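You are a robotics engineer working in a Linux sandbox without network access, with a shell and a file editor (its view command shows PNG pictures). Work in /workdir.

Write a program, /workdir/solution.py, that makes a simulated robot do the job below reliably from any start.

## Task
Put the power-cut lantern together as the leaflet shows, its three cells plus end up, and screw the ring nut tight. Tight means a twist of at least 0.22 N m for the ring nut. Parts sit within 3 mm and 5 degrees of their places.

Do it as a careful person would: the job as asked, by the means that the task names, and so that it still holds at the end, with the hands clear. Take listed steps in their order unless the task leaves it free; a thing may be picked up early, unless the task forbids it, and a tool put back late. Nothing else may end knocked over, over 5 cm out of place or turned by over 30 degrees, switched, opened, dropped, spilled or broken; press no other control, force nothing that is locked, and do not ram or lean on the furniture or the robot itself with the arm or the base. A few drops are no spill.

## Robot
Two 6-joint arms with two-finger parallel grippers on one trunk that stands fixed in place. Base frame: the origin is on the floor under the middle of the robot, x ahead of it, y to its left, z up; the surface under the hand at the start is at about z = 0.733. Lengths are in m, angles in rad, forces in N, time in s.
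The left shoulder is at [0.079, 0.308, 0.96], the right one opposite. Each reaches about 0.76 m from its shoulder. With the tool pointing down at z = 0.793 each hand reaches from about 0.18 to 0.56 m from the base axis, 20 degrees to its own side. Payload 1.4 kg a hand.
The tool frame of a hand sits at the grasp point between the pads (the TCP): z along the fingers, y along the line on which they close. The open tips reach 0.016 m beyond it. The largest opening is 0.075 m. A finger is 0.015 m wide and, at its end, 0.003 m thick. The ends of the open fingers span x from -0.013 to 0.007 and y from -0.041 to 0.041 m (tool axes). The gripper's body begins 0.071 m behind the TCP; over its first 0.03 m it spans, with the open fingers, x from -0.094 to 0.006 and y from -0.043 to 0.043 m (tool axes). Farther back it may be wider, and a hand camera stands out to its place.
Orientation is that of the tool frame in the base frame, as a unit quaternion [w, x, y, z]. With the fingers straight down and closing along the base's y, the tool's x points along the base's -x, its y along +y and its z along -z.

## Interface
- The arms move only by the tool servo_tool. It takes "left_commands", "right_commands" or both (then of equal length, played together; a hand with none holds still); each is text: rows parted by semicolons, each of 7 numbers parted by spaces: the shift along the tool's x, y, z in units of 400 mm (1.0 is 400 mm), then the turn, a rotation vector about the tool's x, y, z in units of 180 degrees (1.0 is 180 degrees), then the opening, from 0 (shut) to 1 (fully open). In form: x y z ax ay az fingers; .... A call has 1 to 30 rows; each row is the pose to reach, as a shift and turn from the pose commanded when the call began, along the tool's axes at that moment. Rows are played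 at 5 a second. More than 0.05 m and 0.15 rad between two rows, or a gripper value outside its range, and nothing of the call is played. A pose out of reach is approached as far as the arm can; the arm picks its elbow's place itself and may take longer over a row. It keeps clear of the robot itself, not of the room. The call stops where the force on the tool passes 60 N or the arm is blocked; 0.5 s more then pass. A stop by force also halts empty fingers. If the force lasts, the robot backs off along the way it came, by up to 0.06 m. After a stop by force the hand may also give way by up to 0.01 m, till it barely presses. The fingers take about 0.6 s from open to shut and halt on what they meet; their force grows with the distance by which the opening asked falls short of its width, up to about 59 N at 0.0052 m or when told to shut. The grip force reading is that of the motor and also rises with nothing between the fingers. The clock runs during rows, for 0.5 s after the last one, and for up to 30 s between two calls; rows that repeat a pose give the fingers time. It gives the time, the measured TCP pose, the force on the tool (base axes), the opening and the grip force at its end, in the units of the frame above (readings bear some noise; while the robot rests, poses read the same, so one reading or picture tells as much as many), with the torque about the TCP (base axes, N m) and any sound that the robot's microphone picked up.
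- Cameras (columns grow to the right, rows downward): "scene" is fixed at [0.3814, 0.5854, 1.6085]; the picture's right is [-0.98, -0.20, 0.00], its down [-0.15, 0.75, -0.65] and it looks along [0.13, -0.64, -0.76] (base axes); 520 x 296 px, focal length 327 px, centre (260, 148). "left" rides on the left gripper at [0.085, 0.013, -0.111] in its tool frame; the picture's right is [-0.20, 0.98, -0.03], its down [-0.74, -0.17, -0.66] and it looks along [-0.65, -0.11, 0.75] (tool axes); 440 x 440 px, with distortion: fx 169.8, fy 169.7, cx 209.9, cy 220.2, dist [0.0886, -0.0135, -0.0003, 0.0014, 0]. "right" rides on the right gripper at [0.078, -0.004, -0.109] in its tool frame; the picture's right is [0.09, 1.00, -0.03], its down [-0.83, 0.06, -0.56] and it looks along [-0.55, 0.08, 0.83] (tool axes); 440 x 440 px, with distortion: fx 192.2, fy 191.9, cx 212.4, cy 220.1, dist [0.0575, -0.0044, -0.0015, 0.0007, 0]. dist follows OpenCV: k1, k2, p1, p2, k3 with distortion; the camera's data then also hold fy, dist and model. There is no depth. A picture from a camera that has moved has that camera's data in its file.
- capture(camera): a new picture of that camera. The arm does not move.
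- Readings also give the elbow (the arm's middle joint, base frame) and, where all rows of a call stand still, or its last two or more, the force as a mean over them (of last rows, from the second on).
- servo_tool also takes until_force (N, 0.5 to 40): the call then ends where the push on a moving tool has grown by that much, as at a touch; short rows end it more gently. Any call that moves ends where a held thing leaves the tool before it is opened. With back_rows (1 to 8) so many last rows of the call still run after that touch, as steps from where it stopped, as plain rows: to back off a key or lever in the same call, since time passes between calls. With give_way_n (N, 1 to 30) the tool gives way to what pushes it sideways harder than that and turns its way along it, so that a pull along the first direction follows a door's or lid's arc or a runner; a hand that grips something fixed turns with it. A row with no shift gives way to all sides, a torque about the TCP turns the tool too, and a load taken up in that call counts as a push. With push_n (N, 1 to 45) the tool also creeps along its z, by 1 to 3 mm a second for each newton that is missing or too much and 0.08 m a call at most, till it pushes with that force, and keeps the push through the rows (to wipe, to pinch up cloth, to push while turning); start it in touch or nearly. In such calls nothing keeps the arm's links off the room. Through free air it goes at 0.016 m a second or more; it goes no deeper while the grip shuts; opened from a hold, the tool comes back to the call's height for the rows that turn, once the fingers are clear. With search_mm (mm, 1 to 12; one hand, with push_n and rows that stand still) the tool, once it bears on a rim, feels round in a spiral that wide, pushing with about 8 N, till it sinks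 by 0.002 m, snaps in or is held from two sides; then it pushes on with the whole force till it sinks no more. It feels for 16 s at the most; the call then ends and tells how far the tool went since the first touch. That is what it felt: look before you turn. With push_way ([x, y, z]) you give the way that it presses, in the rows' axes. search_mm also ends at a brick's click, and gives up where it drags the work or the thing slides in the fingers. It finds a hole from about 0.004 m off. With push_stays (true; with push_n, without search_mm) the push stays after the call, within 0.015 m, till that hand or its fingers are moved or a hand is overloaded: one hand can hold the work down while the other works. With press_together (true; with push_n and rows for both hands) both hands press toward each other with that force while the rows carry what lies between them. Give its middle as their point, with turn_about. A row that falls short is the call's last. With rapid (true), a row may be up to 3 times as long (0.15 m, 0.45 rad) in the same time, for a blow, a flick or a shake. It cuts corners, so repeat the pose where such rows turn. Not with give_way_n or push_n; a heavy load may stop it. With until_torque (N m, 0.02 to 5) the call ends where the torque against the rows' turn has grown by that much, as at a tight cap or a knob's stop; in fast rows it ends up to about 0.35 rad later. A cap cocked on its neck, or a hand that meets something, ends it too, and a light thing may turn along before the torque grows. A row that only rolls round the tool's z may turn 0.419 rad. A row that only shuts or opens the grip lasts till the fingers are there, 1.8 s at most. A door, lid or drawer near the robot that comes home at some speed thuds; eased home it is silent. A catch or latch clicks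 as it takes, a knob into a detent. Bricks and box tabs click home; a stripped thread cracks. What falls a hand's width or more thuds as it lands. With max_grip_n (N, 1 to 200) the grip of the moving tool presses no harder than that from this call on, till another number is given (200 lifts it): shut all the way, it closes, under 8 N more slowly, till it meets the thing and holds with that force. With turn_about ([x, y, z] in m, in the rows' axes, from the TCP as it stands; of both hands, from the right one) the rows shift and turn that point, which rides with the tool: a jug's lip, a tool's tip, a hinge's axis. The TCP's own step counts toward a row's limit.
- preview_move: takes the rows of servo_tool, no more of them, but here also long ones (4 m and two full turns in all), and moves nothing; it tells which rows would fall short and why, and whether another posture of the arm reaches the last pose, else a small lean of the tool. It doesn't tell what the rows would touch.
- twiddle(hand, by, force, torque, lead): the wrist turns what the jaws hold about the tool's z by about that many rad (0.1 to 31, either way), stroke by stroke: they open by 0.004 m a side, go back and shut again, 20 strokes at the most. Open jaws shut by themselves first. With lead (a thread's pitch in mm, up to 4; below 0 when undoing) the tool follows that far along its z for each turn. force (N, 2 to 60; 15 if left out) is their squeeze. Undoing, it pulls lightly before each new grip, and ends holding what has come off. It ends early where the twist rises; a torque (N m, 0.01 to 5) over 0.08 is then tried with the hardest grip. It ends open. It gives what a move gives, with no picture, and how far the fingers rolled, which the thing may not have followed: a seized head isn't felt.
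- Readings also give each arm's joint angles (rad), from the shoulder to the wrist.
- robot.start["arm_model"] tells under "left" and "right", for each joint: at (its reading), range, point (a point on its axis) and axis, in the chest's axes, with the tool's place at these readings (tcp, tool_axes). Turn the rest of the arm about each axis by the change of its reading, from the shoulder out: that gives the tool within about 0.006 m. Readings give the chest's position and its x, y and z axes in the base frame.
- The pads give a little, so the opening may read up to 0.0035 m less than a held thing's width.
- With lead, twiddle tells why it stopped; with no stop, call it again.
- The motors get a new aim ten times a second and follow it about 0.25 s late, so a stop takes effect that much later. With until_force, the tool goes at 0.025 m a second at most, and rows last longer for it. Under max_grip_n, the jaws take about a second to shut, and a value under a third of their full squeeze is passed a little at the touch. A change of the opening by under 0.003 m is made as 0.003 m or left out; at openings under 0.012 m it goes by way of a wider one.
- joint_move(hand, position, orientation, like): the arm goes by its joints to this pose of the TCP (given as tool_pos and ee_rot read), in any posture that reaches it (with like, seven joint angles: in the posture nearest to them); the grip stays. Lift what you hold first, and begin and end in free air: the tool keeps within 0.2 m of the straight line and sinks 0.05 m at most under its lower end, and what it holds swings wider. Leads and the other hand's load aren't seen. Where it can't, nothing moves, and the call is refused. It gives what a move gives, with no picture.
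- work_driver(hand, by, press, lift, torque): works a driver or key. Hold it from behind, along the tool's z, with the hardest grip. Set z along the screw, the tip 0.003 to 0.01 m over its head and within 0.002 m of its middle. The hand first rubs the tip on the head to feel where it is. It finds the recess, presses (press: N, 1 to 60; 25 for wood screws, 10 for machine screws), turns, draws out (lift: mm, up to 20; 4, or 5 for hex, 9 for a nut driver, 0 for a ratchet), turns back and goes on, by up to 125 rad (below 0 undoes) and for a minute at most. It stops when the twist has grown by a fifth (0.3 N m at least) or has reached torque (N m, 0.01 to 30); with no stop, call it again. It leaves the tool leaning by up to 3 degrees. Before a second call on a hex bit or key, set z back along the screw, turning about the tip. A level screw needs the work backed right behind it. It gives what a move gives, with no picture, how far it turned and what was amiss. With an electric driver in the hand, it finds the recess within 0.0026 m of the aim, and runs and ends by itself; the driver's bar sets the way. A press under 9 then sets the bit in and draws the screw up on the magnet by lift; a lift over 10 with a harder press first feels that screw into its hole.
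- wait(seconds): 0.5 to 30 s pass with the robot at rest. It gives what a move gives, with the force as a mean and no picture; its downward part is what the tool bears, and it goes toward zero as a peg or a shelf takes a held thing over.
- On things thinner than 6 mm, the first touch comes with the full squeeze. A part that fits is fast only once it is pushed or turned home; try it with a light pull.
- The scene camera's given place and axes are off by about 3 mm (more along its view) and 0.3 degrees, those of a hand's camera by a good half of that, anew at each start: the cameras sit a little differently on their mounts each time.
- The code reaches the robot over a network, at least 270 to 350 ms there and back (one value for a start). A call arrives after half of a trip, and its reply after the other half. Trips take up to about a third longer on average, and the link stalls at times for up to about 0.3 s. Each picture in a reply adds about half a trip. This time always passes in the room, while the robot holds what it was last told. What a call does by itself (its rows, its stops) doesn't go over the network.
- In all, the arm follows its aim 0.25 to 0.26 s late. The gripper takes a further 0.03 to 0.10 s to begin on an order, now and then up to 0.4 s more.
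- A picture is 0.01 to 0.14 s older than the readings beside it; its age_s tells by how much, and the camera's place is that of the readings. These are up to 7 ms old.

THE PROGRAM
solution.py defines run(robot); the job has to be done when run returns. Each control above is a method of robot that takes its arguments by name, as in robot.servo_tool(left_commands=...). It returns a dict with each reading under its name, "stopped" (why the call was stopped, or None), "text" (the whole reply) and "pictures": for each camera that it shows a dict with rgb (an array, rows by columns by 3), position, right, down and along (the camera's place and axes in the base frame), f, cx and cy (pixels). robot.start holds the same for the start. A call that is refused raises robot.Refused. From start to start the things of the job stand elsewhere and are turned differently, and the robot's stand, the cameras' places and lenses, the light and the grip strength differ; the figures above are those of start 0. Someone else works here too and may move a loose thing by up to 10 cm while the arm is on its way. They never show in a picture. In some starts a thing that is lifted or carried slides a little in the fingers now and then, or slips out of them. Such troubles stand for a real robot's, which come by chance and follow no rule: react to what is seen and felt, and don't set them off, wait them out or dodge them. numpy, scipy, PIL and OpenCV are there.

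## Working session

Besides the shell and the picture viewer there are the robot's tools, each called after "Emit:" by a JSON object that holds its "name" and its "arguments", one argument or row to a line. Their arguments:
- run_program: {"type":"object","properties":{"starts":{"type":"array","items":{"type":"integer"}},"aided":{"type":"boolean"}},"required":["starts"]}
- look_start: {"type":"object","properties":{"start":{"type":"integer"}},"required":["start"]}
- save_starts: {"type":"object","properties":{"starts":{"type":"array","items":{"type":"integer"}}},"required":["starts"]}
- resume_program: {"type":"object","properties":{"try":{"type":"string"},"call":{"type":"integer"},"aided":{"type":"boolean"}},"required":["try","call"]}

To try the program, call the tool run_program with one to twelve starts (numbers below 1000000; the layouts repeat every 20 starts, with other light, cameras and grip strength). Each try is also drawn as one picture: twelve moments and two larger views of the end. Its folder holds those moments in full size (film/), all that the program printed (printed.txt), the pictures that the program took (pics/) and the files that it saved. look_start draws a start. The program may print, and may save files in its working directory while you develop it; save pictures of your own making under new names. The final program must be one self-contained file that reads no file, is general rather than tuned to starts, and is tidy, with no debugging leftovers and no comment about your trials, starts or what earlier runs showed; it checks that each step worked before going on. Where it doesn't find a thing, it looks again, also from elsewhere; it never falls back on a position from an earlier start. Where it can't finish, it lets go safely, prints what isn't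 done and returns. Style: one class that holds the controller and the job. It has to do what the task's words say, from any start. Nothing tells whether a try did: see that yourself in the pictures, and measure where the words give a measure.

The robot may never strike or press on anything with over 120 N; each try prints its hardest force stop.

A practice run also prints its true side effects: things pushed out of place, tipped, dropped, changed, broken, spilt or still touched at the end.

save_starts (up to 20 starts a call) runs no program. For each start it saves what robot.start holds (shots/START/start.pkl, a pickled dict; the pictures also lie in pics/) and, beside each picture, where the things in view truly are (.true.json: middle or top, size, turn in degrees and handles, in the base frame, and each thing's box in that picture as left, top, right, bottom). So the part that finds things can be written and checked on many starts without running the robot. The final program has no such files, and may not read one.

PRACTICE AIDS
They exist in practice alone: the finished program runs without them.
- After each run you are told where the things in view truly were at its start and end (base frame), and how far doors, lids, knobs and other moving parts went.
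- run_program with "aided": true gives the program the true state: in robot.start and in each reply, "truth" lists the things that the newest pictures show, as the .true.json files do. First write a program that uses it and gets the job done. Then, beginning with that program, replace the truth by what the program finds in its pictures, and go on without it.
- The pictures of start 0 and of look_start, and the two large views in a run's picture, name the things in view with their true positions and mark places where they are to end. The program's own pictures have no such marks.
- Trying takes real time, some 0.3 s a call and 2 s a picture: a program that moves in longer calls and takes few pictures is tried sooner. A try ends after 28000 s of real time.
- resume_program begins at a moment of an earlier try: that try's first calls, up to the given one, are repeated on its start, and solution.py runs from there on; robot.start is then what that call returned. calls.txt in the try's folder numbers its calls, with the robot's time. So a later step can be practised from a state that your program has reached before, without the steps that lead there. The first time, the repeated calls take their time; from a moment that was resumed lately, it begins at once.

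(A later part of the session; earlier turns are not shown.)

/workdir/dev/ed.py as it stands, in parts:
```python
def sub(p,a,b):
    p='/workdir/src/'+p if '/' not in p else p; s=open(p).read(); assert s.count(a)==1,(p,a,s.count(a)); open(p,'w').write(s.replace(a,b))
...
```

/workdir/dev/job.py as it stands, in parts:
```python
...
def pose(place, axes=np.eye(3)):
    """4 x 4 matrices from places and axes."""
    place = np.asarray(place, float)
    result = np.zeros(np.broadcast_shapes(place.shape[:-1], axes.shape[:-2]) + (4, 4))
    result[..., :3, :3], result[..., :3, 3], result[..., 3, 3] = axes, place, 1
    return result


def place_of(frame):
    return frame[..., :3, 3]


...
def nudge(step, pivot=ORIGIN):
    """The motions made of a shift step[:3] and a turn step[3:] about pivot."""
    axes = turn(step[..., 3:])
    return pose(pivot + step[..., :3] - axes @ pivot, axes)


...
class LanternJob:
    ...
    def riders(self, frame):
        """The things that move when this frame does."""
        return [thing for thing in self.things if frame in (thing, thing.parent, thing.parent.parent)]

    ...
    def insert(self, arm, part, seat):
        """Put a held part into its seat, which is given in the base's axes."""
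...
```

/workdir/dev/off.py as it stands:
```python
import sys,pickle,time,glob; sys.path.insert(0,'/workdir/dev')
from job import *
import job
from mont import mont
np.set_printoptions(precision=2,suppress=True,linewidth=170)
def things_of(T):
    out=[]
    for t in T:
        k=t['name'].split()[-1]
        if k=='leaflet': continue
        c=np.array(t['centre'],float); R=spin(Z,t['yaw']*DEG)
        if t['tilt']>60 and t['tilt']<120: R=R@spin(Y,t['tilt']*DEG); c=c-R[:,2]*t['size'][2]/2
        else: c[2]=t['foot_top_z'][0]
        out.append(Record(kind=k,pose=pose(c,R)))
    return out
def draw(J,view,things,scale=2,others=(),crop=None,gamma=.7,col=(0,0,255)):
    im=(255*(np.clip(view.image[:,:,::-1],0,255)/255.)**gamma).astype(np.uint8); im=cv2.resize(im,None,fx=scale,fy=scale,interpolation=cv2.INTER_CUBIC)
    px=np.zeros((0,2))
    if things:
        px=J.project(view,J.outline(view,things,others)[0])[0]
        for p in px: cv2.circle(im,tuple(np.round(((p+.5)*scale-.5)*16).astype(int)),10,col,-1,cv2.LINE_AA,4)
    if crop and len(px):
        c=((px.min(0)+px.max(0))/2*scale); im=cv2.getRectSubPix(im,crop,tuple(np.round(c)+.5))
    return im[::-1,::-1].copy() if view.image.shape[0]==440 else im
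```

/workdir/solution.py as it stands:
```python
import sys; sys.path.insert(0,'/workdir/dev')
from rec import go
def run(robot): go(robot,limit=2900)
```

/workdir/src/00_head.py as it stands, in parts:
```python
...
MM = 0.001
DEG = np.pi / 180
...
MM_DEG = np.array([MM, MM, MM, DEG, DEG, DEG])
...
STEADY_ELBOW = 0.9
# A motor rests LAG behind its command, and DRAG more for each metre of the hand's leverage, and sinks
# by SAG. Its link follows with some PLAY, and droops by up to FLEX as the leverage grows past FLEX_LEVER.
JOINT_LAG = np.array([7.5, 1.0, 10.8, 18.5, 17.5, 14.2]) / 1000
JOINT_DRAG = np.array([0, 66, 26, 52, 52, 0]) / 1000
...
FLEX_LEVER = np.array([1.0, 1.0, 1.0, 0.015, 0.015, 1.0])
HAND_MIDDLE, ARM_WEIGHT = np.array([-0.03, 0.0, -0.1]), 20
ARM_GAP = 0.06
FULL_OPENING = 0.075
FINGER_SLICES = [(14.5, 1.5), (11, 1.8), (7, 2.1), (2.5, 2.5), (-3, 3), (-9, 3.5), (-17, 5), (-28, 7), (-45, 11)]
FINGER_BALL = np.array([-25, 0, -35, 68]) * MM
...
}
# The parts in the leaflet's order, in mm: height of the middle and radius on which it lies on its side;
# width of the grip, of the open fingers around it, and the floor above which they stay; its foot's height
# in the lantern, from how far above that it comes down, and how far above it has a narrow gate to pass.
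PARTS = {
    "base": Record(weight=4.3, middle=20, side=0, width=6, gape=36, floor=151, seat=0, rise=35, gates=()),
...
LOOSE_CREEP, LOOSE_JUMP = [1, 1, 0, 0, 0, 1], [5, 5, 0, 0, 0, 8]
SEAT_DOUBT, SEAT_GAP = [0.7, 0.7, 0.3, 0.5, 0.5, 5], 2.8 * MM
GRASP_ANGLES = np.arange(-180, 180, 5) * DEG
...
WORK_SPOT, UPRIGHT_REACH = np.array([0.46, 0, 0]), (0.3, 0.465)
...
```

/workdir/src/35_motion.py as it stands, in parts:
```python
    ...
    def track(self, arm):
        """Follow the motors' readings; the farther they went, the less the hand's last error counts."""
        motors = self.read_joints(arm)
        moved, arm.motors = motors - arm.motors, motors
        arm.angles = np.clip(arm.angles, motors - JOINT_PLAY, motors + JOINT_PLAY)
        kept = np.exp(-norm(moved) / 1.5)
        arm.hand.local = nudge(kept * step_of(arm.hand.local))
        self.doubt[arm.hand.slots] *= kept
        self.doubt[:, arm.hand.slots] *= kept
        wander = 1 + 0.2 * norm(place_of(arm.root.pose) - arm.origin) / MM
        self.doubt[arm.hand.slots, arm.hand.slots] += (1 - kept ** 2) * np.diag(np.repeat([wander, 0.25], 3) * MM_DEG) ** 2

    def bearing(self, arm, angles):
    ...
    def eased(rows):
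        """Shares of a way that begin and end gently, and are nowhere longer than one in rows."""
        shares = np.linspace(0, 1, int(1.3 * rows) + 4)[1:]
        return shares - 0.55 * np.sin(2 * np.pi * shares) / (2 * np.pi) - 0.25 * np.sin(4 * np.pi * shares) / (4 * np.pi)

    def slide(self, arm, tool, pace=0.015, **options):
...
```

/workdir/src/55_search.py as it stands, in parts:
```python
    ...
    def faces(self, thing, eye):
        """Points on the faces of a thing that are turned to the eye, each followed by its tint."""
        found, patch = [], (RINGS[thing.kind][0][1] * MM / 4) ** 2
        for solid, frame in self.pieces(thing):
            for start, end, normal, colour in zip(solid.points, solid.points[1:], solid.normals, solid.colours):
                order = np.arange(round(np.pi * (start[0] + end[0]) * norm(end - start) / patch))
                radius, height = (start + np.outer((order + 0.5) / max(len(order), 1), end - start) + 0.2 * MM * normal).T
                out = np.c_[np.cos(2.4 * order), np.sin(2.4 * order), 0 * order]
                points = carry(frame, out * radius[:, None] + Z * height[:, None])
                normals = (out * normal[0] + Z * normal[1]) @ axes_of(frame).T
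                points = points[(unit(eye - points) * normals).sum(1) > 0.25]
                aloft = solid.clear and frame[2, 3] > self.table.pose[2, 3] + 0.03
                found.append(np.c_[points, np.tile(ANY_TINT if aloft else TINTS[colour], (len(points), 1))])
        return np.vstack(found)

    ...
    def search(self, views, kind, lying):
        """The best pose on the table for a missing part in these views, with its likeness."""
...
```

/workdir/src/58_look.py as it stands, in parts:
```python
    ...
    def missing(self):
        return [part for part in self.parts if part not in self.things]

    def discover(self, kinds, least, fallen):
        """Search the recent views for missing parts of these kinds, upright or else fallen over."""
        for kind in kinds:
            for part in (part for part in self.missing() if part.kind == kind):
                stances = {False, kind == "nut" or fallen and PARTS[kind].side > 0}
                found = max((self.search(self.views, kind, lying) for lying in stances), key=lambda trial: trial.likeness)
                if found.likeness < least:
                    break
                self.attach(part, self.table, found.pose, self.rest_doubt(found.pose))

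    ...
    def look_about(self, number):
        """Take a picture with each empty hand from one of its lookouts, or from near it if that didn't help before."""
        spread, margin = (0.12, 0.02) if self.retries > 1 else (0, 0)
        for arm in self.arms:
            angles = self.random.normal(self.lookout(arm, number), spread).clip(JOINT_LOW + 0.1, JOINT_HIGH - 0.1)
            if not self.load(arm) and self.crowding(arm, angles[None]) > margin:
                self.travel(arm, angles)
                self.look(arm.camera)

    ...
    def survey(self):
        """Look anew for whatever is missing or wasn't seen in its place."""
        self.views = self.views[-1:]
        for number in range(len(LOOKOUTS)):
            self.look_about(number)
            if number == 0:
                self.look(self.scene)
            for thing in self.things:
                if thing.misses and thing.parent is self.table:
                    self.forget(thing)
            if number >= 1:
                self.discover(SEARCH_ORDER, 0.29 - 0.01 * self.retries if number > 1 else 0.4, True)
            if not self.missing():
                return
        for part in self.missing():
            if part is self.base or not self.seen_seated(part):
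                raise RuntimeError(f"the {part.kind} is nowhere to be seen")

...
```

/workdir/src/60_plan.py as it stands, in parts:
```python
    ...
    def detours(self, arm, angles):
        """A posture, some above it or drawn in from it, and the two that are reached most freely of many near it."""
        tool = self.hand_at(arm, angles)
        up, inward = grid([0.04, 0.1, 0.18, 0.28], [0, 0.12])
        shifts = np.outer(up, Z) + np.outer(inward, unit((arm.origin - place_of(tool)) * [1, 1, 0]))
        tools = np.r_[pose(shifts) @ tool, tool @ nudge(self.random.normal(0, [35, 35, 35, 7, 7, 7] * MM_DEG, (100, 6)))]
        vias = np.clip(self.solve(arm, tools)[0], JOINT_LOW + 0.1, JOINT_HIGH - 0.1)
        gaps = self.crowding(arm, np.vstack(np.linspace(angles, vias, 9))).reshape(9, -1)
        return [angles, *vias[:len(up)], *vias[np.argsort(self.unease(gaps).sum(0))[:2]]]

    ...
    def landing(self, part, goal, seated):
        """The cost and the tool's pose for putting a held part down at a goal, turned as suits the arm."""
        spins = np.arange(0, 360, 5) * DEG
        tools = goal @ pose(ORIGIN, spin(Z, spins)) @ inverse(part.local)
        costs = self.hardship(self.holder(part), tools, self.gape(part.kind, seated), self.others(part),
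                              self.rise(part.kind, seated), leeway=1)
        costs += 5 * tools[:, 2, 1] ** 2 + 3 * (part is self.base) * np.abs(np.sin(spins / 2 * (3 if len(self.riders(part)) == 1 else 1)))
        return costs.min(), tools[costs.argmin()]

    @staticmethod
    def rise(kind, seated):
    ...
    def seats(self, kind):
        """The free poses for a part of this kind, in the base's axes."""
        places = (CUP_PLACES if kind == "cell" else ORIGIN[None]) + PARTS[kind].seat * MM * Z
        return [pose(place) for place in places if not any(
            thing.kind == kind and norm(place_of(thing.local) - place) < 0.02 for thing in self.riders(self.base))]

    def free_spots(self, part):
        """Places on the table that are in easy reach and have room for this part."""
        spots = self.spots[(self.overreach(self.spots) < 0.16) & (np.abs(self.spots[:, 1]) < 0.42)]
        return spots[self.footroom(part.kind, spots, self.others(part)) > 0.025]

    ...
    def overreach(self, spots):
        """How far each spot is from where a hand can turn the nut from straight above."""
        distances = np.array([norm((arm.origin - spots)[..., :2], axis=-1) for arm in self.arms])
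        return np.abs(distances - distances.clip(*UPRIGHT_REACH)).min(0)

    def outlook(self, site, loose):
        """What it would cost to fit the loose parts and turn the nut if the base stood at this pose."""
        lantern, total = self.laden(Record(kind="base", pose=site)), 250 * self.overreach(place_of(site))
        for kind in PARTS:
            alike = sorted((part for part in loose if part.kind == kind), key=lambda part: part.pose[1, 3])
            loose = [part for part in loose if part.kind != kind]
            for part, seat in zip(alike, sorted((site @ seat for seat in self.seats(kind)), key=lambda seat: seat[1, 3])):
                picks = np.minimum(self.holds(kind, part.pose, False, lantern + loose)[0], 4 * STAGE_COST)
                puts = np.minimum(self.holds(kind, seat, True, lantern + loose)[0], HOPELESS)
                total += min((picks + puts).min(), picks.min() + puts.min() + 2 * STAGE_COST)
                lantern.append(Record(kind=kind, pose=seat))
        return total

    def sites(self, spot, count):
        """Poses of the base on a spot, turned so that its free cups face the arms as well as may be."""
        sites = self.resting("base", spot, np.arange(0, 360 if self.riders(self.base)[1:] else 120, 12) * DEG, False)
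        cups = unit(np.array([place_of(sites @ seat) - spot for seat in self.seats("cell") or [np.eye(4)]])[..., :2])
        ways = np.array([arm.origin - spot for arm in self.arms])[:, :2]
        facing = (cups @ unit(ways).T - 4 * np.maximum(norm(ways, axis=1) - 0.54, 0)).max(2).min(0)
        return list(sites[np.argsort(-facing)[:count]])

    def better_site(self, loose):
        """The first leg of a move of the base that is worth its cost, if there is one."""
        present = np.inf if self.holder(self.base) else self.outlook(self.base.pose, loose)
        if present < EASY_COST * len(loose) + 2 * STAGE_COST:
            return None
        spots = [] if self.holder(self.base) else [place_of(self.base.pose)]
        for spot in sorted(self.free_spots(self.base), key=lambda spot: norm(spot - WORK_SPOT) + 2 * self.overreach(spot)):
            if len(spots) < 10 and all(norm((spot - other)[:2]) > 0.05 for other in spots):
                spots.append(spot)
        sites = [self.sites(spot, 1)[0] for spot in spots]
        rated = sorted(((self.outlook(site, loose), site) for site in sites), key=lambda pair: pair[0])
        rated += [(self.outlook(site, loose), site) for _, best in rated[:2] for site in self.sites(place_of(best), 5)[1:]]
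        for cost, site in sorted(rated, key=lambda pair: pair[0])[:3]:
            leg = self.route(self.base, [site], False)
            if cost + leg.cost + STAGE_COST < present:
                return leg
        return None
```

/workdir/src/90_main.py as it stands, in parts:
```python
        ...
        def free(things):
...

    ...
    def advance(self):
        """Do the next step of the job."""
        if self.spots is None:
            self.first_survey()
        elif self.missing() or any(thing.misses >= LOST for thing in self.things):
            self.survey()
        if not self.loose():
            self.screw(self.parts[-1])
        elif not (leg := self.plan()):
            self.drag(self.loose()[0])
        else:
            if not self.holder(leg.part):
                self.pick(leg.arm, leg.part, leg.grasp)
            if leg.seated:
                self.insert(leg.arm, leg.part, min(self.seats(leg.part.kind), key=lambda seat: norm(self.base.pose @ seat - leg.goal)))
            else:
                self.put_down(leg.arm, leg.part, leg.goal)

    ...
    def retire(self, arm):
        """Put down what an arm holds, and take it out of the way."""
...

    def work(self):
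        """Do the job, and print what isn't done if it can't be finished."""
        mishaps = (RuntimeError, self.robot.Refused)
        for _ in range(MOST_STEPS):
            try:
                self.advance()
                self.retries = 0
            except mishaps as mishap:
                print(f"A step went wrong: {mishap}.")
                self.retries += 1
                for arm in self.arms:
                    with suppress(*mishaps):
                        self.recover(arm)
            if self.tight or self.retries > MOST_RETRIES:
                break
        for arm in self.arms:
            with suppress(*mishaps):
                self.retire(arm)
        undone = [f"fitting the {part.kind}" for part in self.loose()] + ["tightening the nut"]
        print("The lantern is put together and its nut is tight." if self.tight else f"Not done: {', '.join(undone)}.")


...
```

```bash
cd /workdir; cp -r src old/src_ctx7; awk 'length > 120 {print FILENAME": "FNR": "length}' src/*.py; grep -n ' $' src/*.py; cat dev/ed.py; cat dev/rec.py
```

```text
src/35_motion.py: 42: 123
src/35_motion.py: 90: 121
src/55_search.py: 9: 122
src/58_look.py: 51: 122
src/60_plan.py: 70: 121
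src/60_plan.py: 137: 138
src/60_plan.py: 200: 122
src/60_plan.py: 221: 123
src/60_plan.py: 226: 123
src/90_main.py: 66: 135
src/40_shapes.py:107:        links = np.concatenate([np.linspace(places[2], places[3], 7), 
def sub(p,a,b):
    p='/workdir/src/'+p if '/' not in p else p; s=open(p).read(); assert s.count(a)==1,(p,a,s.count(a)); open(p,'w').write(s.replace(a,b))
def method(p,name,text):
    "replace (or with text='' delete) a method, decorators included"
    import re
    p='/workdir/src/'+p; s=open(p).read()
    m=re.search(r'(    @staticmethod\n)?    def %s\(.*?\n(?=    @staticmethod\n|    def |    # ---|\Z)'%name,s,re.S); assert m,(p,name)
    open(p,'w').write(s[:m.start()]+(text.strip('\n')+'\n\n' if text else '')+s[m.end():])
# dev helpers for runs: recording proxy, truth comparison
import os; os.environ['OMP_NUM_THREADS']=os.environ['OPENBLAS_NUM_THREADS']='1'
from off import *
from lib import watchdog
import traceback
class Rec:
    def __init__(s,robot): s.robot=robot; s.start=robot.start; s.Refused=robot.Refused; s.n=0; s.truth=robot.start.get('truth') or []; s.f=open('log.txt','w',buffering=1)
    def __getattr__(s,n):
        def f(**k):
            r=getattr(s.robot,n)(**k); s.n+=1; s.last=r
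            if n=='capture': s.truth=r.get('truth') or []
            extra=[l for l in r['text'].split('\n') if not l.startswith(('clock','left_','right_','chest','left joints','right joints','truth','stops so far')) and l.strip()]
            if extra and n!='capture': print('#%d !!'%s.n,' / '.join(extra)[:300],file=s.f)
            return r
        return f
def errors(J,T):
    T=things_of(T); o=[]
    for p in J.things:
        c=[(J.middle(p)-J.middle(t))/MM for t in T if t.kind==p.kind]
        if c: o.append('%s %.0f %.0f %.0f'%(p.kind[:3],*min(c,key=norm)))
    return ' | '.join(o)+' missing '+str([p.kind for p in J.missing()])
class Dev(LanternJob):
    """logs every look and move to log.txt"""
    seatnow=None
    def say(s,*a): print('#%d t%.0f'%(s.robot.n,s.reply['clock']),*a,file=s.robot.f)
    def state(s): return {k:v for k,v in s.__dict__.items() if k not in('robot','views','sketches','traced')}
    def dump(s): pickle.dump(s.state(),open('state%03d.pkl'%s.robot.n,'wb'))
    @classmethod
    def again(c,R,run,call):
        s=c.__new__(c); f='/workdir/runs/%s/state%03d.pkl'%(run,call)
        if os.path.exists(f): s.__dict__.update(pickle.load(open(f,'rb')))
        else:
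            import lk; J,cam,a,T=lk.load(run,call); J.look(cam,*a); s.__dict__.update(J.__dict__)
        s.robot=R; R.n=call; s.views=[]; s.sketches={}; return s
    def rel(s):
        if s.seatnow is None: return ''
        p,seat=s.seatnow; M=inverse(s.base.pose@seat)@p.pose; d=axes_of(s.base.pose)@place_of(M)/MM; t=(p.pose[:2,2]-s.base.pose[:2,2])/DEG
        return ' rel %.1f %.1f %.1f tilt %.1f %.1f'%(*d,*t)
    def advance(s):
        s.dump(); s.say('STEP')
        try: super().advance()
        except RuntimeError as e:
            s.say('MISHAP',e,' > '.join(f.name for f in traceback.extract_tb(sys.exc_info()[2]) if 'rec.py' not in f.filename)); raise
    def insert(s,arm,part,seat):
        s.seatnow=(part,seat); s.say('INSERT',part.kind,arm.name)
        try: super().insert(arm,part,seat); s.say('SEATED',part.kind,s.rel())
        finally: s.seatnow=None
    def put_down(s,arm,part,goal): s.say('PUT',part.kind,arm.name,goal[:3,3],goal[:3,2]); return super().put_down(arm,part,goal)
    retries=0
    def trace(s,views,t,*a):
        x=super().trace(views,t,*a); s.traced.append((t,x))
        if len(views)>1: s.say('TRACE',t.kind,x)
        return x
    def screw(s,nut):
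        k=s.best_stroke(); s.say('SCREW',k.arm.name,*np.round(np.array([k.tilt,k.first,k.last])/DEG),place_of(s.base.pose)); super().screw(nut)
    def set_fingers(s,arm,*a): super().set_fingers(arm,*a); a[0] or s.say('grip %.1f'%(s.width(arm)/MM))
    def drag(s,part): s.say('DRAG',part.kind); return super().drag(part)
    def survey(s):
        s.say('SURVEY',[(t.kind,t.misses) for t in s.things if t.misses],[p.kind for p in s.missing()]); super().survey()
    def search(s,views,kind,lying):
        r=super().search(views,kind,lying); s.say('search',kind,lying,'%.2f'%r.likeness,*((s.middle(r),r.pose[:3,2]) if r.likeness else ())); return r
    def pick(s,arm,part,grasp):
        s.say('PICK',part.kind,arm.name,'angle %.0f'%(np.arccos(-grasp[2,2])/DEG),s.middle(part)); return super().pick(arm,part,grasp)
    def catch(s,view,frame,doubt):
        b=inverse(view.camera.pose)@frame.pose; super().catch(view,frame,doubt); d=step_of(inverse(b)@inverse(view.camera.pose)@frame.pose)/MM_DEG
        if norm(d)>.01: s.caught+=' CATCH %s %s'%(getattr(frame,'kind','table'),'%.0f %.0f %.0f/%.0f %.0f %.0f'%tuple(d) if frame is not s.table else '')
    def follow(s,arm,path,*a,**k):
        try: super().follow(arm,path,*a,**k)
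        finally: s.say(arm.name[0],sys._getframe(1).f_code.co_name,sys._getframe(2).f_code.co_name,'miss %.1f %.1f %.1f'%tuple((carry(arm.hand.pose,PAD)-carry(s.hand_at(arm,path[-1]),PAD))/MM),'lift %.2f w %.1f'%(arm.lift,s.width(arm)/MM),'Fz %.0f Mz %.2f'%(s.reply[arm.name+'_wrist_force'][2],s.reply[arm.name+'_moment'][2]),s.rel())
    def look(s,camera,*a):
        st=pickle.dumps((s.state(),camera,a)); s.caught=''; s.traced=[]
        b=camera.pose; v=super().look(camera,*a); n=s.robot.n; pic=dict(s.robot.last['pictures'][camera.name]); pic['rgb']=cv2.imencode('.png',np.asarray(pic['rgb'],np.uint8))[1]
        pickle.dump((st,pic,s.robot.truth),open('look%03d.pkl'%n,'wb'))
        cv2.imwrite('v%03d.jpg'%n,draw(s,v,s.things)); T=things_of(s.robot.truth); o=''
        if s.seatnow:
            p,seat=s.seatnow; B=[t for t in T if t.kind=='base']; P=[t for t in T if t.kind==p.kind]
            if B and P: o=' true %.0f %.0f %.0f'%tuple((min((t.pose[:3,3] for t in P),key=lambda q:norm(q-p.pose[:3,3]))-B[0].pose[:3,3]-axes_of(s.base.pose)@place_of(seat))/MM)
        elif not s.loose(): o=' '.join('%s %.0f %.0f %.0f y%.0f t%.0f'%(t['name'][-4:],*np.multiply(t['centre'][:2]+t['foot_top_z'][:1],1000),t['yaw'],t['tilt']) for t in s.robot.truth if t['name'].split()[-1] in('nut','base'))
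        L=' '.join('%s%s%.0f'%(t.kind[:2] if t.kind!='hood' else 'hd','*' if t in a else '',100*x) for t,x in s.traced+[(t,LanternJob.trace(s,[v],t)) for t in s.things if s.holder(t)] if x==x and (t in a or t is s.base or s.holder(t) or x<.35))
        s.say('look',camera.name,'fix %.1f %.1f %.1f'%tuple((carry(camera.pose,.14*Z)-carry(b,.14*Z))/MM),s.rel(),o,'[',L,']',s.caught); return v
def oops():
    e=sys.exc_info(); print('EXC',' > '.join('%s:%d'%(f.name,f.lineno) for f in traceback.extract_tb(e[2]) if 'rec.py' not in f.filename),repr(e[1])[:200])
def go(robot,*at,limit=4000):
    watchdog(limit); R=Rec(robot); t=time.time()
    J=Dev.again(R,*at) if at else Dev(R)
    try: J.work()
    except Exception: oops()
    print('real %.0f s, cpu %.0f s'%(time.time()-t,time.process_time()))
```

```bash
cd /workdir/dev; python3 - <<'E'
from ed import *
sub('35_motion.py','''        wander = 1 + 0.2 * norm(place_of(arm.root.pose) - arm.origin) / MM
        self.doubt[arm.hand.slots, arm.hand.slots] += (1 - kept ** 2) * np.diag(np.repeat([wander, 0.25], 3) * MM_DEG) ** 2
''','''        wander = np.repeat([1 * MM + 0.2 * norm(place_of(arm.root.pose) - arm.origin), 0.25 * DEG], 3)
        self.doubt[arm.hand.slots, arm.hand.slots] += (1 - kept ** 2) * np.diag(wander) ** 2
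''')
sub('35_motion.py','''        shares = np.linspace(0, 1, int(1.3 * rows) + 4)[1:]
        return shares - 0.55 * np.sin(2 * np.pi * shares) / (2 * np.pi) - 0.25 * np.sin(4 * np.pi * shares) / (4 * np.pi)
''','''        phases = np.linspace(0, 2 * np.pi, int(1.3 * rows) + 4)[1:]
        return (phases - 0.55 * np.sin(phases) - 0.125 * np.sin(2 * phases)) / (2 * np.pi)
''')
sub('55_search.py','''                radius, height = (start + np.outer((order + 0.5) / max(len(order), 1), end - start) + 0.2 * MM * normal).T
''','''                shares = (order + 0.5) / max(len(order), 1)
                radius, height = (start + np.outer(shares, end - start) + 0.2 * MM * normal).T
''')
sub('58_look.py','''                found = max((self.search(self.views, kind, lying) for lying in stances), key=lambda trial: trial.likeness)
''','''                trials = [self.search(self.views, kind, lying) for lying in stances]
                found = max(trials, key=lambda trial: trial.likeness)
''')
sub('58_look.py','''                return
        for part in self.missing():
''','''                return
        self.discover(["base"], 0.22, False)
        for part in self.missing():
''')
sub('60_plan.py','''        tools = np.r_[pose(shifts) @ tool, tool @ nudge(self.random.normal(0, [35, 35, 35, 7, 7, 7] * MM_DEG, (100, 6)))]
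''','''        steps = self.random.normal(0, [35, 35, 35, 7, 7, 7] * MM_DEG, (100, 6))
        tools = np.r_[pose(shifts) @ tool, tool @ nudge(steps)]
''')
sub('60_plan.py','''        costs += 5 * tools[:, 2, 1] ** 2 + 3 * (part is self.base) * np.abs(np.sin(spins / 2 * (3 if len(self.riders(part)) == 1 else 1)))
''','''        costs += 5 * tools[:, 2, 1] ** 2
        if part is self.base:
            costs += 3 * np.abs(np.sin(spins / 2 * self.symmetry()))
''')
sub('60_plan.py','''    @staticmethod
    def rise(kind, seated):''','''    def symmetry(self):
        """In how many ways the base can be turned on its spot to the same effect."""
        return 1 if self.riders(self.base)[1:] else 3

    @staticmethod
    def rise(kind, seated):''')
sub('60_plan.py','''np.arange(0, 360 if self.riders(self.base)[1:] else 120, 12) * DEG''','''np.arange(0, 360 / self.symmetry(), 12) * DEG''')
sub('60_plan.py','''            for part, seat in zip(alike, sorted((site @ seat for seat in self.seats(kind)), key=lambda seat: seat[1, 3])):
''','''            seats = sorted((site @ seat for seat in self.seats(kind)), key=lambda seat: seat[1, 3])
            for part, seat in zip(alike, seats):
''')
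sub('60_plan.py','''        for spot in sorted(self.free_spots(self.base), key=lambda spot: norm(spot - WORK_SPOT) + 2 * self.overreach(spot)):
''','''        free = self.free_spots(self.base)
        for spot in free[np.argsort(norm(free - WORK_SPOT, axis=1) + 2 * self.overreach(free), kind="stable")]:
''')
sub('60_plan.py','''        rated += [(self.outlook(site, loose), site) for _, best in rated[:2] for site in self.sites(place_of(best), 5)[1:]]
''','''        turned = [site for _, best in rated[:2] for site in self.sites(place_of(best), 5)[1:]]
        rated += [(self.outlook(site, loose), site) for site in turned]
''')
sub('90_main.py','''                self.insert(leg.arm, leg.part, min(self.seats(leg.part.kind), key=lambda seat: norm(self.base.pose @ seat - leg.goal)))
''','''                seat = min(self.seats(leg.part.kind), key=lambda seat: norm(self.base.pose @ seat - leg.goal))
                self.insert(leg.arm, leg.part, seat)
''')
sub('90_main.py','''(RuntimeError, self.robot.Refused)''','''(RuntimeError, ValueError, self.robot.Refused)''')
sub('90_main.py','''        for arm in self.arms:
            with suppress(*mishaps):
                self.retire(arm)
''','''        for arm in 2 * self.arms:
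            with suppress(*mishaps):
                self.retire(arm)
''')
sub('40_shapes.py','''places[3], 7), 
''','''places[3], 7),
''')
sub('00_head.py','''# The parts in the leaflet's order, in mm: height of the middle and radius on which it lies on its side;
# width of the grip, of the open fingers around it, and the floor above which they stay; its foot's height
# in the lantern, from how far above that it comes down, and how far above it has a narrow gate to pass.
''','''# The parts in the leaflet's order, with the weight in N and the rest in mm: height of the middle, and radius
# on which it lies on its side; width of the grip, of the open fingers around it, and the floor above which
# they stay; its foot's height in the lantern, from how far above that it comes down, and how far above it
# has a narrow gate to pass.
''')
sub('00_head.py','''SEAT_DOUBT, SEAT_GAP =''','''# How far, in mm and degrees, a fitted part may be off its seat, and the height under which it counts as down.
SEAT_DOUBT, SEAT_GAP =''')
sub('00_head.py','''HAND_MIDDLE, ARM_WEIGHT = np.array([-0.03, 0.0, -0.1]), 20
ARM_GAP = 0.06
''','''# Where the hand's weight acts, and the load in N that adds as much friction as the arm's own weight.
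HAND_MIDDLE, ARM_WEIGHT = np.array([-0.03, 0.0, -0.1]), 20
ARM_GAP = 0.06
''')
sub('00_head.py','''FINGER_SLICES =''','''# Half a finger's thickness along the tool's z, in mm, and a ball that takes in both fingers.
FINGER_SLICES =''')
sub('00_head.py','''# A motor rests LAG behind its command, and DRAG more for each metre of the hand's leverage, and sinks
# by SAG. Its link follows with some PLAY, and droops by up to FLEX as the leverage grows past FLEX_LEVER.
''','''# A motor rests LAG behind its command, and DRAG more for each metre of the hand's leverage; it sinks by SAG,
# and yields by GIVE to each N m. Its link follows with some PLAY, and droops by up to FLEX as the leverage
# grows past FLEX_LEVER.
''')
E
./build.sh; awk 'length > 120 {print FILENAME": "FNR": "length}' ../src/*.py; cat mock.py | head -80; timeout 500 python3 mock.py 0 1 9 2>&1 | tail -20
```

```text
# kinematic smoke test without pictures: mock.py start...
import os; os.environ['OMP_NUM_THREADS']=os.environ['OPENBLAS_NUM_THREADS']='1'
from sim import *
import traceback
class Bot:
    class Refused(Exception): pass
    def __init__(s,J): s.J=J; s.r=dict(J.reply); s.cmd={a.name:J.chain(a.command)[0] for a in J.arms}; s.q={a.name:a.motors for a in J.arms}; s.t=0; s.n=0; s.turn=0
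    def servo_tool(s,max_grip_n=0,**k):
        J=s.J; (key,text),=k.items(); h=key[:-9]; arm=J.arms[h=='right']; R=np.array([r.split() for r in text.split(';')],float); assert len(R)<=30 and 0<=R[0,6]<=1
        P=s.cmd[h]@nudge(R[:,:6]*np.repeat([.4,np.pi],3)); d=step_of(inverse(np.r_[[s.cmd[h]],P[:-1]])@P)
        assert norm(d[:,:3],axis=1).max()<.05 and norm(d[:,3:],axis=1).max()<.15,d
        s.cmd[h]=P[-1]; q=s.q[h]; C=J.unchain(P)
        for c in C-arm.lift*J.bearing(arm,arm.angles if arm.lift<0 else C):
            L=J.lag(arm,q); q=np.clip(q,c+JOINT_SAG-L,c+JOINT_SAG+L)
        s.q[h]=q; T=pose(arm.origin)@J.chain(q)[0]; w=R[-1,6]*.075
        if w==0: t=min(J.things,key=lambda t:norm(carry(t.pose,(PARTS[t.kind].floor+10)*MM*Z)-carry(arm.hand.pose,PAD))); w=PARTS[t.kind].width*MM
        s.t+=len(R)/5+.85; s.n+=1; nut=J.parts[-1]
        s.r=dict(s.r,**{h+'_tool_pos':T[:3,3],h+'_ee_rot':np.roll(Rotation.from_matrix(T[:3,:3]).as_quat(),1),h+'_width':w,'stopped':None,'text':'','clock':s.t,
            h+'_moment':[0,0,.08+(.0065*360*max(171-nut.local[2,3]/MM,0) if nut.parent is J.base else 0)],
            h+'_joint angles':[-arm.side*q[0],q[1],0,q[2],q[3],arm.side*q[4]+np.pi/2,-arm.side*q[5]]})
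        return s.r
class M(LanternJob):
    def look(s,camera,*a): s.robot.t+=1.3; s.robot.n+=1
    def trace(s,*a): return np.nan
    def drag(s,p):
        w=p.pose; super().drag(p); a=min(s.arms,key=lambda a:norm(a.origin-w[:3,3])); s.attach(p,s.table,pose(.08*unit((a.origin-w[:3,3])*[1,1,0]))@w,[0]*6); s.o+=' drag'
    def put_down(s,a,p,g): s.o+=' put-%s%d(%.2f %.2f)'%(p.kind,8-len(s.loose()),*g[:2,3]); super().put_down(a,p,g)
    def screw(s,n): k=s.best_stroke(); s.o+=' t%d screw %d %d'%(s.robot.t,k.tilt/DEG+.1,(k.first-k.last)/DEG); super().screw(n)
if __name__=='__main__':
    for st in sys.argv[1:]:
        J=make(int(st)); J.__class__=M; J.robot=Bot(J); J.o=''; t=time.time(); job.print=lambda x:setattr(J,'o',J.o+' ['+x[:60]+']')
        try: J.work()
        except Exception: traceback.print_exc(-3)
        print(st,J.o.replace(' [The lantern is put together and its nut is tight.]',' OK'),J.robot.n,'calls %d s sim, %d s'%(J.robot.t,time.time()-t),flush=True)
0  put-base0(0.48 -0.24) t557 screw 5 225 OK 312 calls 832 s sim, 29 s
1  put-base0(0.46 0.18) drag put-nut7(0.47 0.34) t619 screw 5 225 OK 336 calls 893 s sim, 72 s
9  put-base0(0.36 0.14) drag t562 screw 0 235 OK 318 calls 826 s sim, 78 s
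```

```bash
cd /workdir; cp dev/job.py solution.py; cp solution.py old/solution_031.py; wc solution.py
```

```text
 1755 11889 97983 solution.py
```

Emit:
{"name": "run_program", "arguments": {
  "starts": [40,41,42,43,44,45,46,47,48,49,50,51],
  "aided": false
}}

```text
start 40: the program ran to its end; ended at 1016 s after 368 calls; force stops 0; side effects: none; picture: runs/031_start40/film.png
truly, at the start (base frame, m): lantern base middle [0.545, -0.124, 0.825], turned 152.0 degrees; dry cell middle [0.451, -0.133, 0.764], turned 83.0 degrees; dry cell middle [0.476, -0.409, 0.764], turned 24.0 degrees; dry cell middle [0.499, 0.269, 0.764], turned 141.0 degrees; battery housing middle [0.612, 0.074, 0.772], turned -55.0 degrees; light tower middle [0.389, 0.17, 0.758], turned 128.0 degrees; lantern globe middle [0.396, -0.155, 0.767], turned -84.0 degrees; lantern hood middle [0.587, -0.309, 0.747], turned -175.0 degrees; ring nut middle [0.419, 0.072, 0.747], turned -102.0 degrees
truly, at the end (base frame, m): lantern base middle [0.467, -0.245, 0.825], turned 171.0 degrees; battery housing middle [0.468, -0.246, 0.788], turned -108.0 degrees; light tower middle [0.468, -0.245, 0.852], turned 45.0 degrees; lantern globe middle [0.468, -0.246, 0.849], turned -58.0 degrees; lantern hood middle [0.468, -0.245, 0.891], turned 140.0 degrees; ring nut middle [0.467, -0.245, 0.924], turned 91.0 degrees
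A step went wrong: the cell isn't where it was.
The lantern is put together and its nut is tight.

start 41: the program ran to its end; ended at 1386 s after 519 calls; force stops 0; side effects: none; picture: runs/031_start41/film.png
truly, at the start (base frame, m): lantern base middle [0.718, 0.124, 0.828], turned -55.0 degrees; dry cell middle [0.487, 0.083, 0.766], turned -30.0 degrees; dry cell middle [0.44, 0.31, 0.766], turned 4.0 degrees; dry cell middle [0.396, 0.474, 0.766], turned 84.0 degrees; battery housing middle [0.526, 0.467, 0.775], turned -80.0 degrees; light tower middle [0.551, 0.029, 0.761], turned 170.0 degrees; lantern globe middle [0.495, -0.079, 0.77], turned -13.0 degrees; lantern hood middle [0.743, -0.143, 0.75], turned -5.0 degrees; ring nut middle [0.478, 0.011, 0.75], turned -21.0 degrees
truly, at the end (base frame, m): lantern base middle [0.467, 0.176, 0.828], turned -53.0 degrees; battery housing middle [0.467, 0.175, 0.791], turned -124.0 degrees; light tower middle [0.466, 0.175, 0.855], turned 142.0 degrees; lantern globe middle [0.466, 0.175, 0.852], turned 10.0 degrees; lantern hood middle [0.467, 0.175, 0.894], turned 27.0 degrees; ring nut middle [0.467, 0.176, 0.927], turned 170.0 degrees
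A step went wrong: the hood isn't where it was.
A step went wrong: the hood doesn't go in.
The lantern is put together and its nut is tight.

start 42: the program ran to its end; ended at 979 s after 374 calls; force stops 0; side effects: none; picture: runs/031_start42/film.png
truly, at the start (base frame, m): lantern base middle [0.543, -0.037, 0.822], turned 20.0 degrees; dry cell middle [0.447, 0.119, 0.76], turned -84.0 degrees; dry cell middle [0.292, -0.274, 0.76], turned -2.0 degrees; dry cell middle [0.459, -0.387, 0.76], turned -174.0 degrees; battery housing middle [0.587, 0.159, 0.769], turned 169.0 degrees; light tower middle [0.46, 0.271, 0.755], turned 115.0 degrees; lantern globe middle [0.372, 0.113, 0.764], turned 37.0 degrees; lantern hood middle [0.529, -0.192, 0.744], turned -55.0 degrees; ring nut middle [0.343, -0.07, 0.744], turned -148.0 degrees
truly, at the end (base frame, m): lantern base middle [0.386, -0.213, 0.822], turned 36.0 degrees; battery housing middle [0.386, -0.213, 0.785], turned 111.0 degrees; light tower middle [0.386, -0.213, 0.849], turned 59.0 degrees; lantern globe middle [0.386, -0.212, 0.846], turned -21.0 degrees; lantern hood middle [0.386, -0.213, 0.888], turned -98.0 degrees; ring nut middle [0.386, -0.213, 0.921], turned 84.0 degrees
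The lantern is put together and its nut is tight.

start 43: the program ran to its end; ended at 574 s after 194 calls; force stops 0; side effects: none; picture: runs/031_start43/film.png
truly, at the start (base frame, m): lantern base middle [0.65, -0.084, 0.812], turned 132.0 degrees; dry cell middle [0.445, -0.18, 0.751], turned 128.0 degrees; dry cell middle [0.354, -0.009, 0.751], turned 35.0 degrees; dry cell middle [0.617, -0.337, 0.751], turned 33.0 degrees; battery housing middle [0.472, 0.02, 0.759], turned -78.0 degrees; light tower middle [0.69, -0.183, 0.745], turned -34.0 degrees; lantern globe middle [0.482, 0.129, 0.754], turned -153.0 degrees; lantern hood middle [0.688, -0.434, 0.734], turned 12.0 degrees; ring nut middle [0.538, -0.146, 0.734], turned -31.0 degrees
truly, at the end (base frame, m): lantern base middle [0.362, 0.11, 0.812], turned -134.0 degrees; dry cell middle [0.368, 0.137, 0.767], turned 74.0 degrees; dry cell middle [0.354, -0.009, 0.751], turned 35.0 degrees; dry cell middle [0.6, -0.391, 0.737], turned -20.0 degrees; battery housing middle [0.472, 0.02, 0.759], turned -78.0 degrees; light tower middle [0.69, -0.183, 0.745], turned -34.0 degrees; lantern globe middle [0.482, 0.129, 0.754], turned -153.0 degrees; lantern hood middle [0.688, -0.434, 0.734], turned 12.0 degrees; ring nut middle [0.538, -0.146, 0.734], turned -31.0 degrees
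A step went wrong: stopped in row 12 (right hand): the held thing left the tool; the commanded pose is now the measured one.
A step went wrong: the cell is nowhere to be seen.
A step went wrong: the cell is nowhere to be seen.
A step went wrong: the cell is nowhere to be seen.
A step went wrong: the cell is nowhere to be seen.
A step went wrong: the cell is nowhere to be seen.
A step went wrong: the cell is nowhere to be seen.
Not done: fitting the cell, fitting the cell, fitting the housing, fitting the tower, fitting the globe, fitting the hood, fitting the nut, tightening the nut.

start 44: the program ran to its end; ended at 969 s after 375 calls; force stops 0; side effects: none; picture: runs/031_start44/film.png
truly, at the start (base frame, m): lantern base middle [0.568, -0.028, 0.82], turned -97.0 degrees; dry cell middle [0.469, 0.011, 0.758], turned -123.0 degrees; dry cell middle [0.441, -0.112, 0.758], turned 158.0 degrees; dry cell middle [0.381, -0.28, 0.758], turned -84.0 degrees; battery housing middle [0.489, 0.132, 0.767], turned -171.0 degrees; light tower middle [0.425, -0.048, 0.753], turned 147.0 degrees; lantern globe middle [0.325, 0.247, 0.762], turned 16.0 degrees; lantern hood middle [0.611, -0.311, 0.742], turned 89.0 degrees; ring nut middle [0.594, -0.202, 0.742], turned 34.0 degrees
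truly, at the end (base frame, m): lantern base middle [0.365, 0.04, 0.82], turned -56.0 degrees; battery housing middle [0.366, 0.041, 0.783], turned 140.0 degrees; light tower middle [0.365, 0.04, 0.847], turned 125.0 degrees; lantern globe middle [0.366, 0.041, 0.844], turned 10.0 degrees; lantern hood middle [0.366, 0.041, 0.885], turned 130.0 degrees; ring nut middle [0.365, 0.04, 0.918], turned -153.0 degrees
The lantern is put together and its nut is tight.

start 45: the program ran to its end; ended at 987 s after 360 calls; force stops 0; side effects: none; picture: runs/031_start45/film.png
truly, at the start (base frame, m): lantern base middle [0.327, -0.376, 0.813], turned -27.0 degrees; dry cell middle [0.459, -0.129, 0.752], turned 69.0 degrees; dry cell middle [0.43, -0.447, 0.752], turned -105.0 degrees; dry cell middle [0.49, 0.211, 0.752], turned 70.0 degrees; battery housing middle [0.539, 0.068, 0.76], turned 3.0 degrees; light tower middle [0.384, 0.072, 0.746], turned 167.0 degrees; lantern globe middle [0.417, -0.249, 0.755], turned 6.0 degrees; lantern hood middle [0.519, -0.22, 0.735], turned -177.0 degrees; ring nut middle [0.469, -0.373, 0.735], turned -176.0 degrees
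truly, at the end (base frame, m): lantern base middle [0.364, -0.149, 0.813], turned 62.0 degrees; battery housing middle [0.364, -0.148, 0.776], turned -40.0 degrees; light tower middle [0.364, -0.148, 0.84], turned -179.0 degrees; lantern globe middle [0.364, -0.148, 0.837], turned 37.0 degrees; lantern hood middle [0.364, -0.148, 0.879], turned 177.0 degrees; ring nut middle [0.364, -0.149, 0.912], turned 92.0 degrees
The lantern is put together and its nut is tight.

start 46: the program ran to its end; ended at 939 s after 354 calls; force stops 0; side effects: none; picture: runs/031_start46/film.png
truly, at the start (base frame, m): lantern base middle [0.478, -0.182, 0.82], turned -27.0 degrees; dry cell middle [0.507, -0.013, 0.758], turned -37.0 degrees; dry cell middle [0.472, 0.193, 0.758], turned 164.0 degrees; dry cell middle [0.39, -0.362, 0.758], turned -17.0 degrees; battery housing middle [0.656, -0.02, 0.767], turned 86.0 degrees; light tower middle [0.359, -0.456, 0.753], turned -11.0 degrees; lantern globe middle [0.613, 0.162, 0.762], turned -91.0 degrees; lantern hood middle [0.494, -0.409, 0.742], turned 78.0 degrees; ring nut middle [0.445, -0.077, 0.742], turned 19.0 degrees
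truly, at the end (base frame, m): lantern base middle [0.459, -0.192, 0.82], turned -33.0 degrees; battery housing middle [0.459, -0.191, 0.783], turned 58.0 degrees; light tower middle [0.459, -0.192, 0.847], turned 81.0 degrees; lantern globe middle [0.459, -0.191, 0.844], turned -131.0 degrees; lantern hood middle [0.459, -0.192, 0.885], turned 121.0 degrees; ring nut middle [0.459, -0.192, 0.918], turned -164.0 degrees
The lantern is put together and its nut is tight.

start 47: the program ran to its end; ended at 768 s after 193 calls; force stops 0; side effects: ln cell2 on the floor; picture: runs/031_start47/film.png
truly, at the start (base frame, m): lantern base middle [0.518, 0.05, 0.822], turned 50.0 degrees; dry cell middle [0.429, -0.118, 0.761], turned 168.0 degrees; dry cell middle [0.355, 0.259, 0.761], turned -62.0 degrees; dry cell middle [0.492, -0.128, 0.761], turned 96.0 degrees; battery housing middle [0.545, 0.335, 0.769], turned -171.0 degrees; light tower middle [0.572, 0.189, 0.755], turned 142.0 degrees; lantern globe middle [0.555, -0.205, 0.764], turned 72.0 degrees; lantern hood middle [0.676, -0.147, 0.744], turned -11.0 degrees; ring nut middle [0.681, 0.073, 0.744], turned -7.0 degrees
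truly, at the end (base frame, m): lantern base middle [0.405, 0.054, 0.822], turned -24.0 degrees; dry cell middle [0.429, -0.118, 0.761], turned 168.0 degrees; dry cell middle [0.417, 0.079, 0.777], turned -15.0 degrees; dry cell middle [0.421, -0.062, 0.017], turned -4.0 degrees; battery housing middle [0.545, 0.335, 0.769], turned -171.0 degrees; light tower middle [0.572, 0.189, 0.755], turned 142.0 degrees; lantern globe middle [0.555, -0.205, 0.764], turned 72.0 degrees; lantern hood middle [0.676, -0.147, 0.744], turned -11.0 degrees; ring nut middle [0.681, 0.073, 0.744], turned -7.0 degrees
A step went wrong: stopped in row 13 (right hand): the held thing left the tool; the commanded pose is now the measured one.
A step went wrong: the cell is nowhere to be seen.
A step went wrong: the cell is nowhere to be seen.
A step went wrong: the cell is nowhere to be seen.
A step went wrong: the cell is nowhere to be seen.
A step went wrong: the cell is nowhere to be seen.
A step went wrong: the cell is nowhere to be seen.
Not done: fitting the cell, fitting the cell, fitting the housing, fitting the tower, fitting the globe, fitting the hood, fitting the nut, tightening the nut.

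start 48: the program ran to its end; ended at 906 s after 360 calls; force stops 0; side effects: none; picture: runs/031_start48/film.png
truly, at the start (base frame, m): lantern base middle [0.486, -0.035, 0.818], turned -53.0 degrees; dry cell middle [0.642, 0.105, 0.757], turned -63.0 degrees; dry cell middle [0.44, 0.203, 0.757], turned -156.0 degrees; dry cell middle [0.52, 0.184, 0.757], turned 4.0 degrees; battery housing middle [0.468, 0.29, 0.765], turned -106.0 degrees; light tower middle [0.512, -0.167, 0.751], turned -20.0 degrees; lantern globe middle [0.704, 0.047, 0.76], turned -95.0 degrees; lantern hood middle [0.694, -0.097, 0.74], turned 29.0 degrees; ring nut middle [0.464, -0.185, 0.74], turned -11.0 degrees
truly, at the end (base frame, m): lantern base middle [0.457, 0.071, 0.818], turned -22.0 degrees; battery housing middle [0.457, 0.071, 0.781], turned -157.0 degrees; light tower middle [0.457, 0.072, 0.845], turned 3.0 degrees; lantern globe middle [0.457, 0.071, 0.842], turned -106.0 degrees; lantern hood middle [0.457, 0.072, 0.884], turned 52.0 degrees; ring nut middle [0.457, 0.071, 0.917], turned -178.0 degrees
A step went wrong: stopped in row 24 (left hand): the held thing left the tool; the commanded pose is now the measured one.
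The lantern is put together and its nut is tight.

start 49: the program ran to its end; ended at 1161 s after 399 calls; force stops 0; side effects: none; picture: runs/031_start49/film.png
truly, at the start (base frame, m): lantern base middle [0.646, -0.01, 0.829], turned 111.0 degrees; dry cell middle [0.435, -0.008, 0.767], turned 116.0 degrees; dry cell middle [0.641, -0.315, 0.767], turned -7.0 degrees; dry cell middle [0.365, 0.033, 0.767], turned -44.0 degrees; battery housing middle [0.501, 0.144, 0.776], turned -94.0 degrees; light tower middle [0.496, -0.104, 0.762], turned 93.0 degrees; lantern globe middle [0.421, 0.312, 0.771], turned 17.0 degrees; lantern hood middle [0.759, -0.175, 0.751], turned -16.0 degrees; ring nut middle [0.461, -0.129, 0.751], turned 113.0 degrees
truly, at the end (base frame, m): lantern base middle [0.358, 0.145, 0.829], turned 112.0 degrees; battery housing middle [0.357, 0.145, 0.792], turned -80.0 degrees; light tower middle [0.357, 0.145, 0.856], turned 120.0 degrees; lantern globe middle [0.356, 0.145, 0.853], turned -20.0 degrees; lantern hood middle [0.357, 0.145, 0.895], turned 21.0 degrees; ring nut middle [0.358, 0.145, 0.927], turned -147.0 degrees
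A step went wrong: stopped in row 11 (left hand): the held thing left the tool; the commanded pose is now the measured one.
The lantern is put together and its nut is tight.

start 50: the program ran to its end; ended at 1100 s after 435 calls; force stops 0; side effects: none; picture: runs/031_start50/film.png
truly, at the start (base frame, m): lantern base middle [0.597, 0.088, 0.816], turned 139.0 degrees; dry cell middle [0.406, 0.019, 0.755], turned 14.0 degrees; dry cell middle [0.514, -0.104, 0.755], turned -52.0 degrees; dry cell middle [0.678, -0.226, 0.755], turned -106.0 degrees; battery housing middle [0.489, 0.233, 0.763], turned 149.0 degrees; light tower middle [0.358, 0.197, 0.749], turned 178.0 degrees; lantern globe middle [0.294, 0.062, 0.758], turned -155.0 degrees; lantern hood middle [0.669, -0.078, 0.738], turned -14.0 degrees; ring nut middle [0.565, -0.193, 0.738], turned 114.0 degrees
truly, at the end (base frame, m): lantern base middle [0.46, 0.103, 0.816], turned 22.0 degrees; battery housing middle [0.46, 0.103, 0.779], turned 131.0 degrees; light tower middle [0.46, 0.103, 0.843], turned -150.0 degrees; lantern globe middle [0.461, 0.102, 0.84], turned 144.0 degrees; lantern hood middle [0.46, 0.103, 0.882], turned 4.0 degrees; ring nut middle [0.46, 0.103, 0.915], turned -180.0 degrees
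A step went wrong: the base isn't where it was.
The lantern is put together and its nut is tight.

start 51: the program ran to its end; ended at 1126 s after 411 calls; force stops 0; side effects: none; picture: runs/031_start51/film.png
truly, at the start (base frame, m): lantern base middle [0.605, -0.058, 0.826], turned 105.0 degrees; dry cell middle [0.579, -0.196, 0.764], turned -95.0 degrees; dry cell middle [0.483, -0.045, 0.764], turned -162.0 degrees; dry cell middle [0.482, 0.076, 0.764], turned 31.0 degrees; battery housing middle [0.537, 0.246, 0.773], turned -99.0 degrees; light tower middle [0.551, 0.073, 0.759], turned -148.0 degrees; lantern globe middle [0.419, -0.071, 0.768], turned -133.0 degrees; lantern hood middle [0.754, -0.159, 0.748], turned 18.0 degrees; ring nut middle [0.46, -0.225, 0.748], turned 50.0 degrees
truly, at the end (base frame, m): lantern base middle [0.407, 0.202, 0.826], turned 99.0 degrees; battery housing middle [0.406, 0.201, 0.789], turned -137.0 degrees; light tower middle [0.407, 0.202, 0.853], turned -176.0 degrees; lantern globe middle [0.406, 0.202, 0.85], turned -101.0 degrees; lantern hood middle [0.406, 0.202, 0.892], turned 46.0 degrees; ring nut middle [0.407, 0.202, 0.924], turned -145.0 degrees
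A step went wrong: the nut isn't down in its place.
The lantern is put together and its nut is tight.
```

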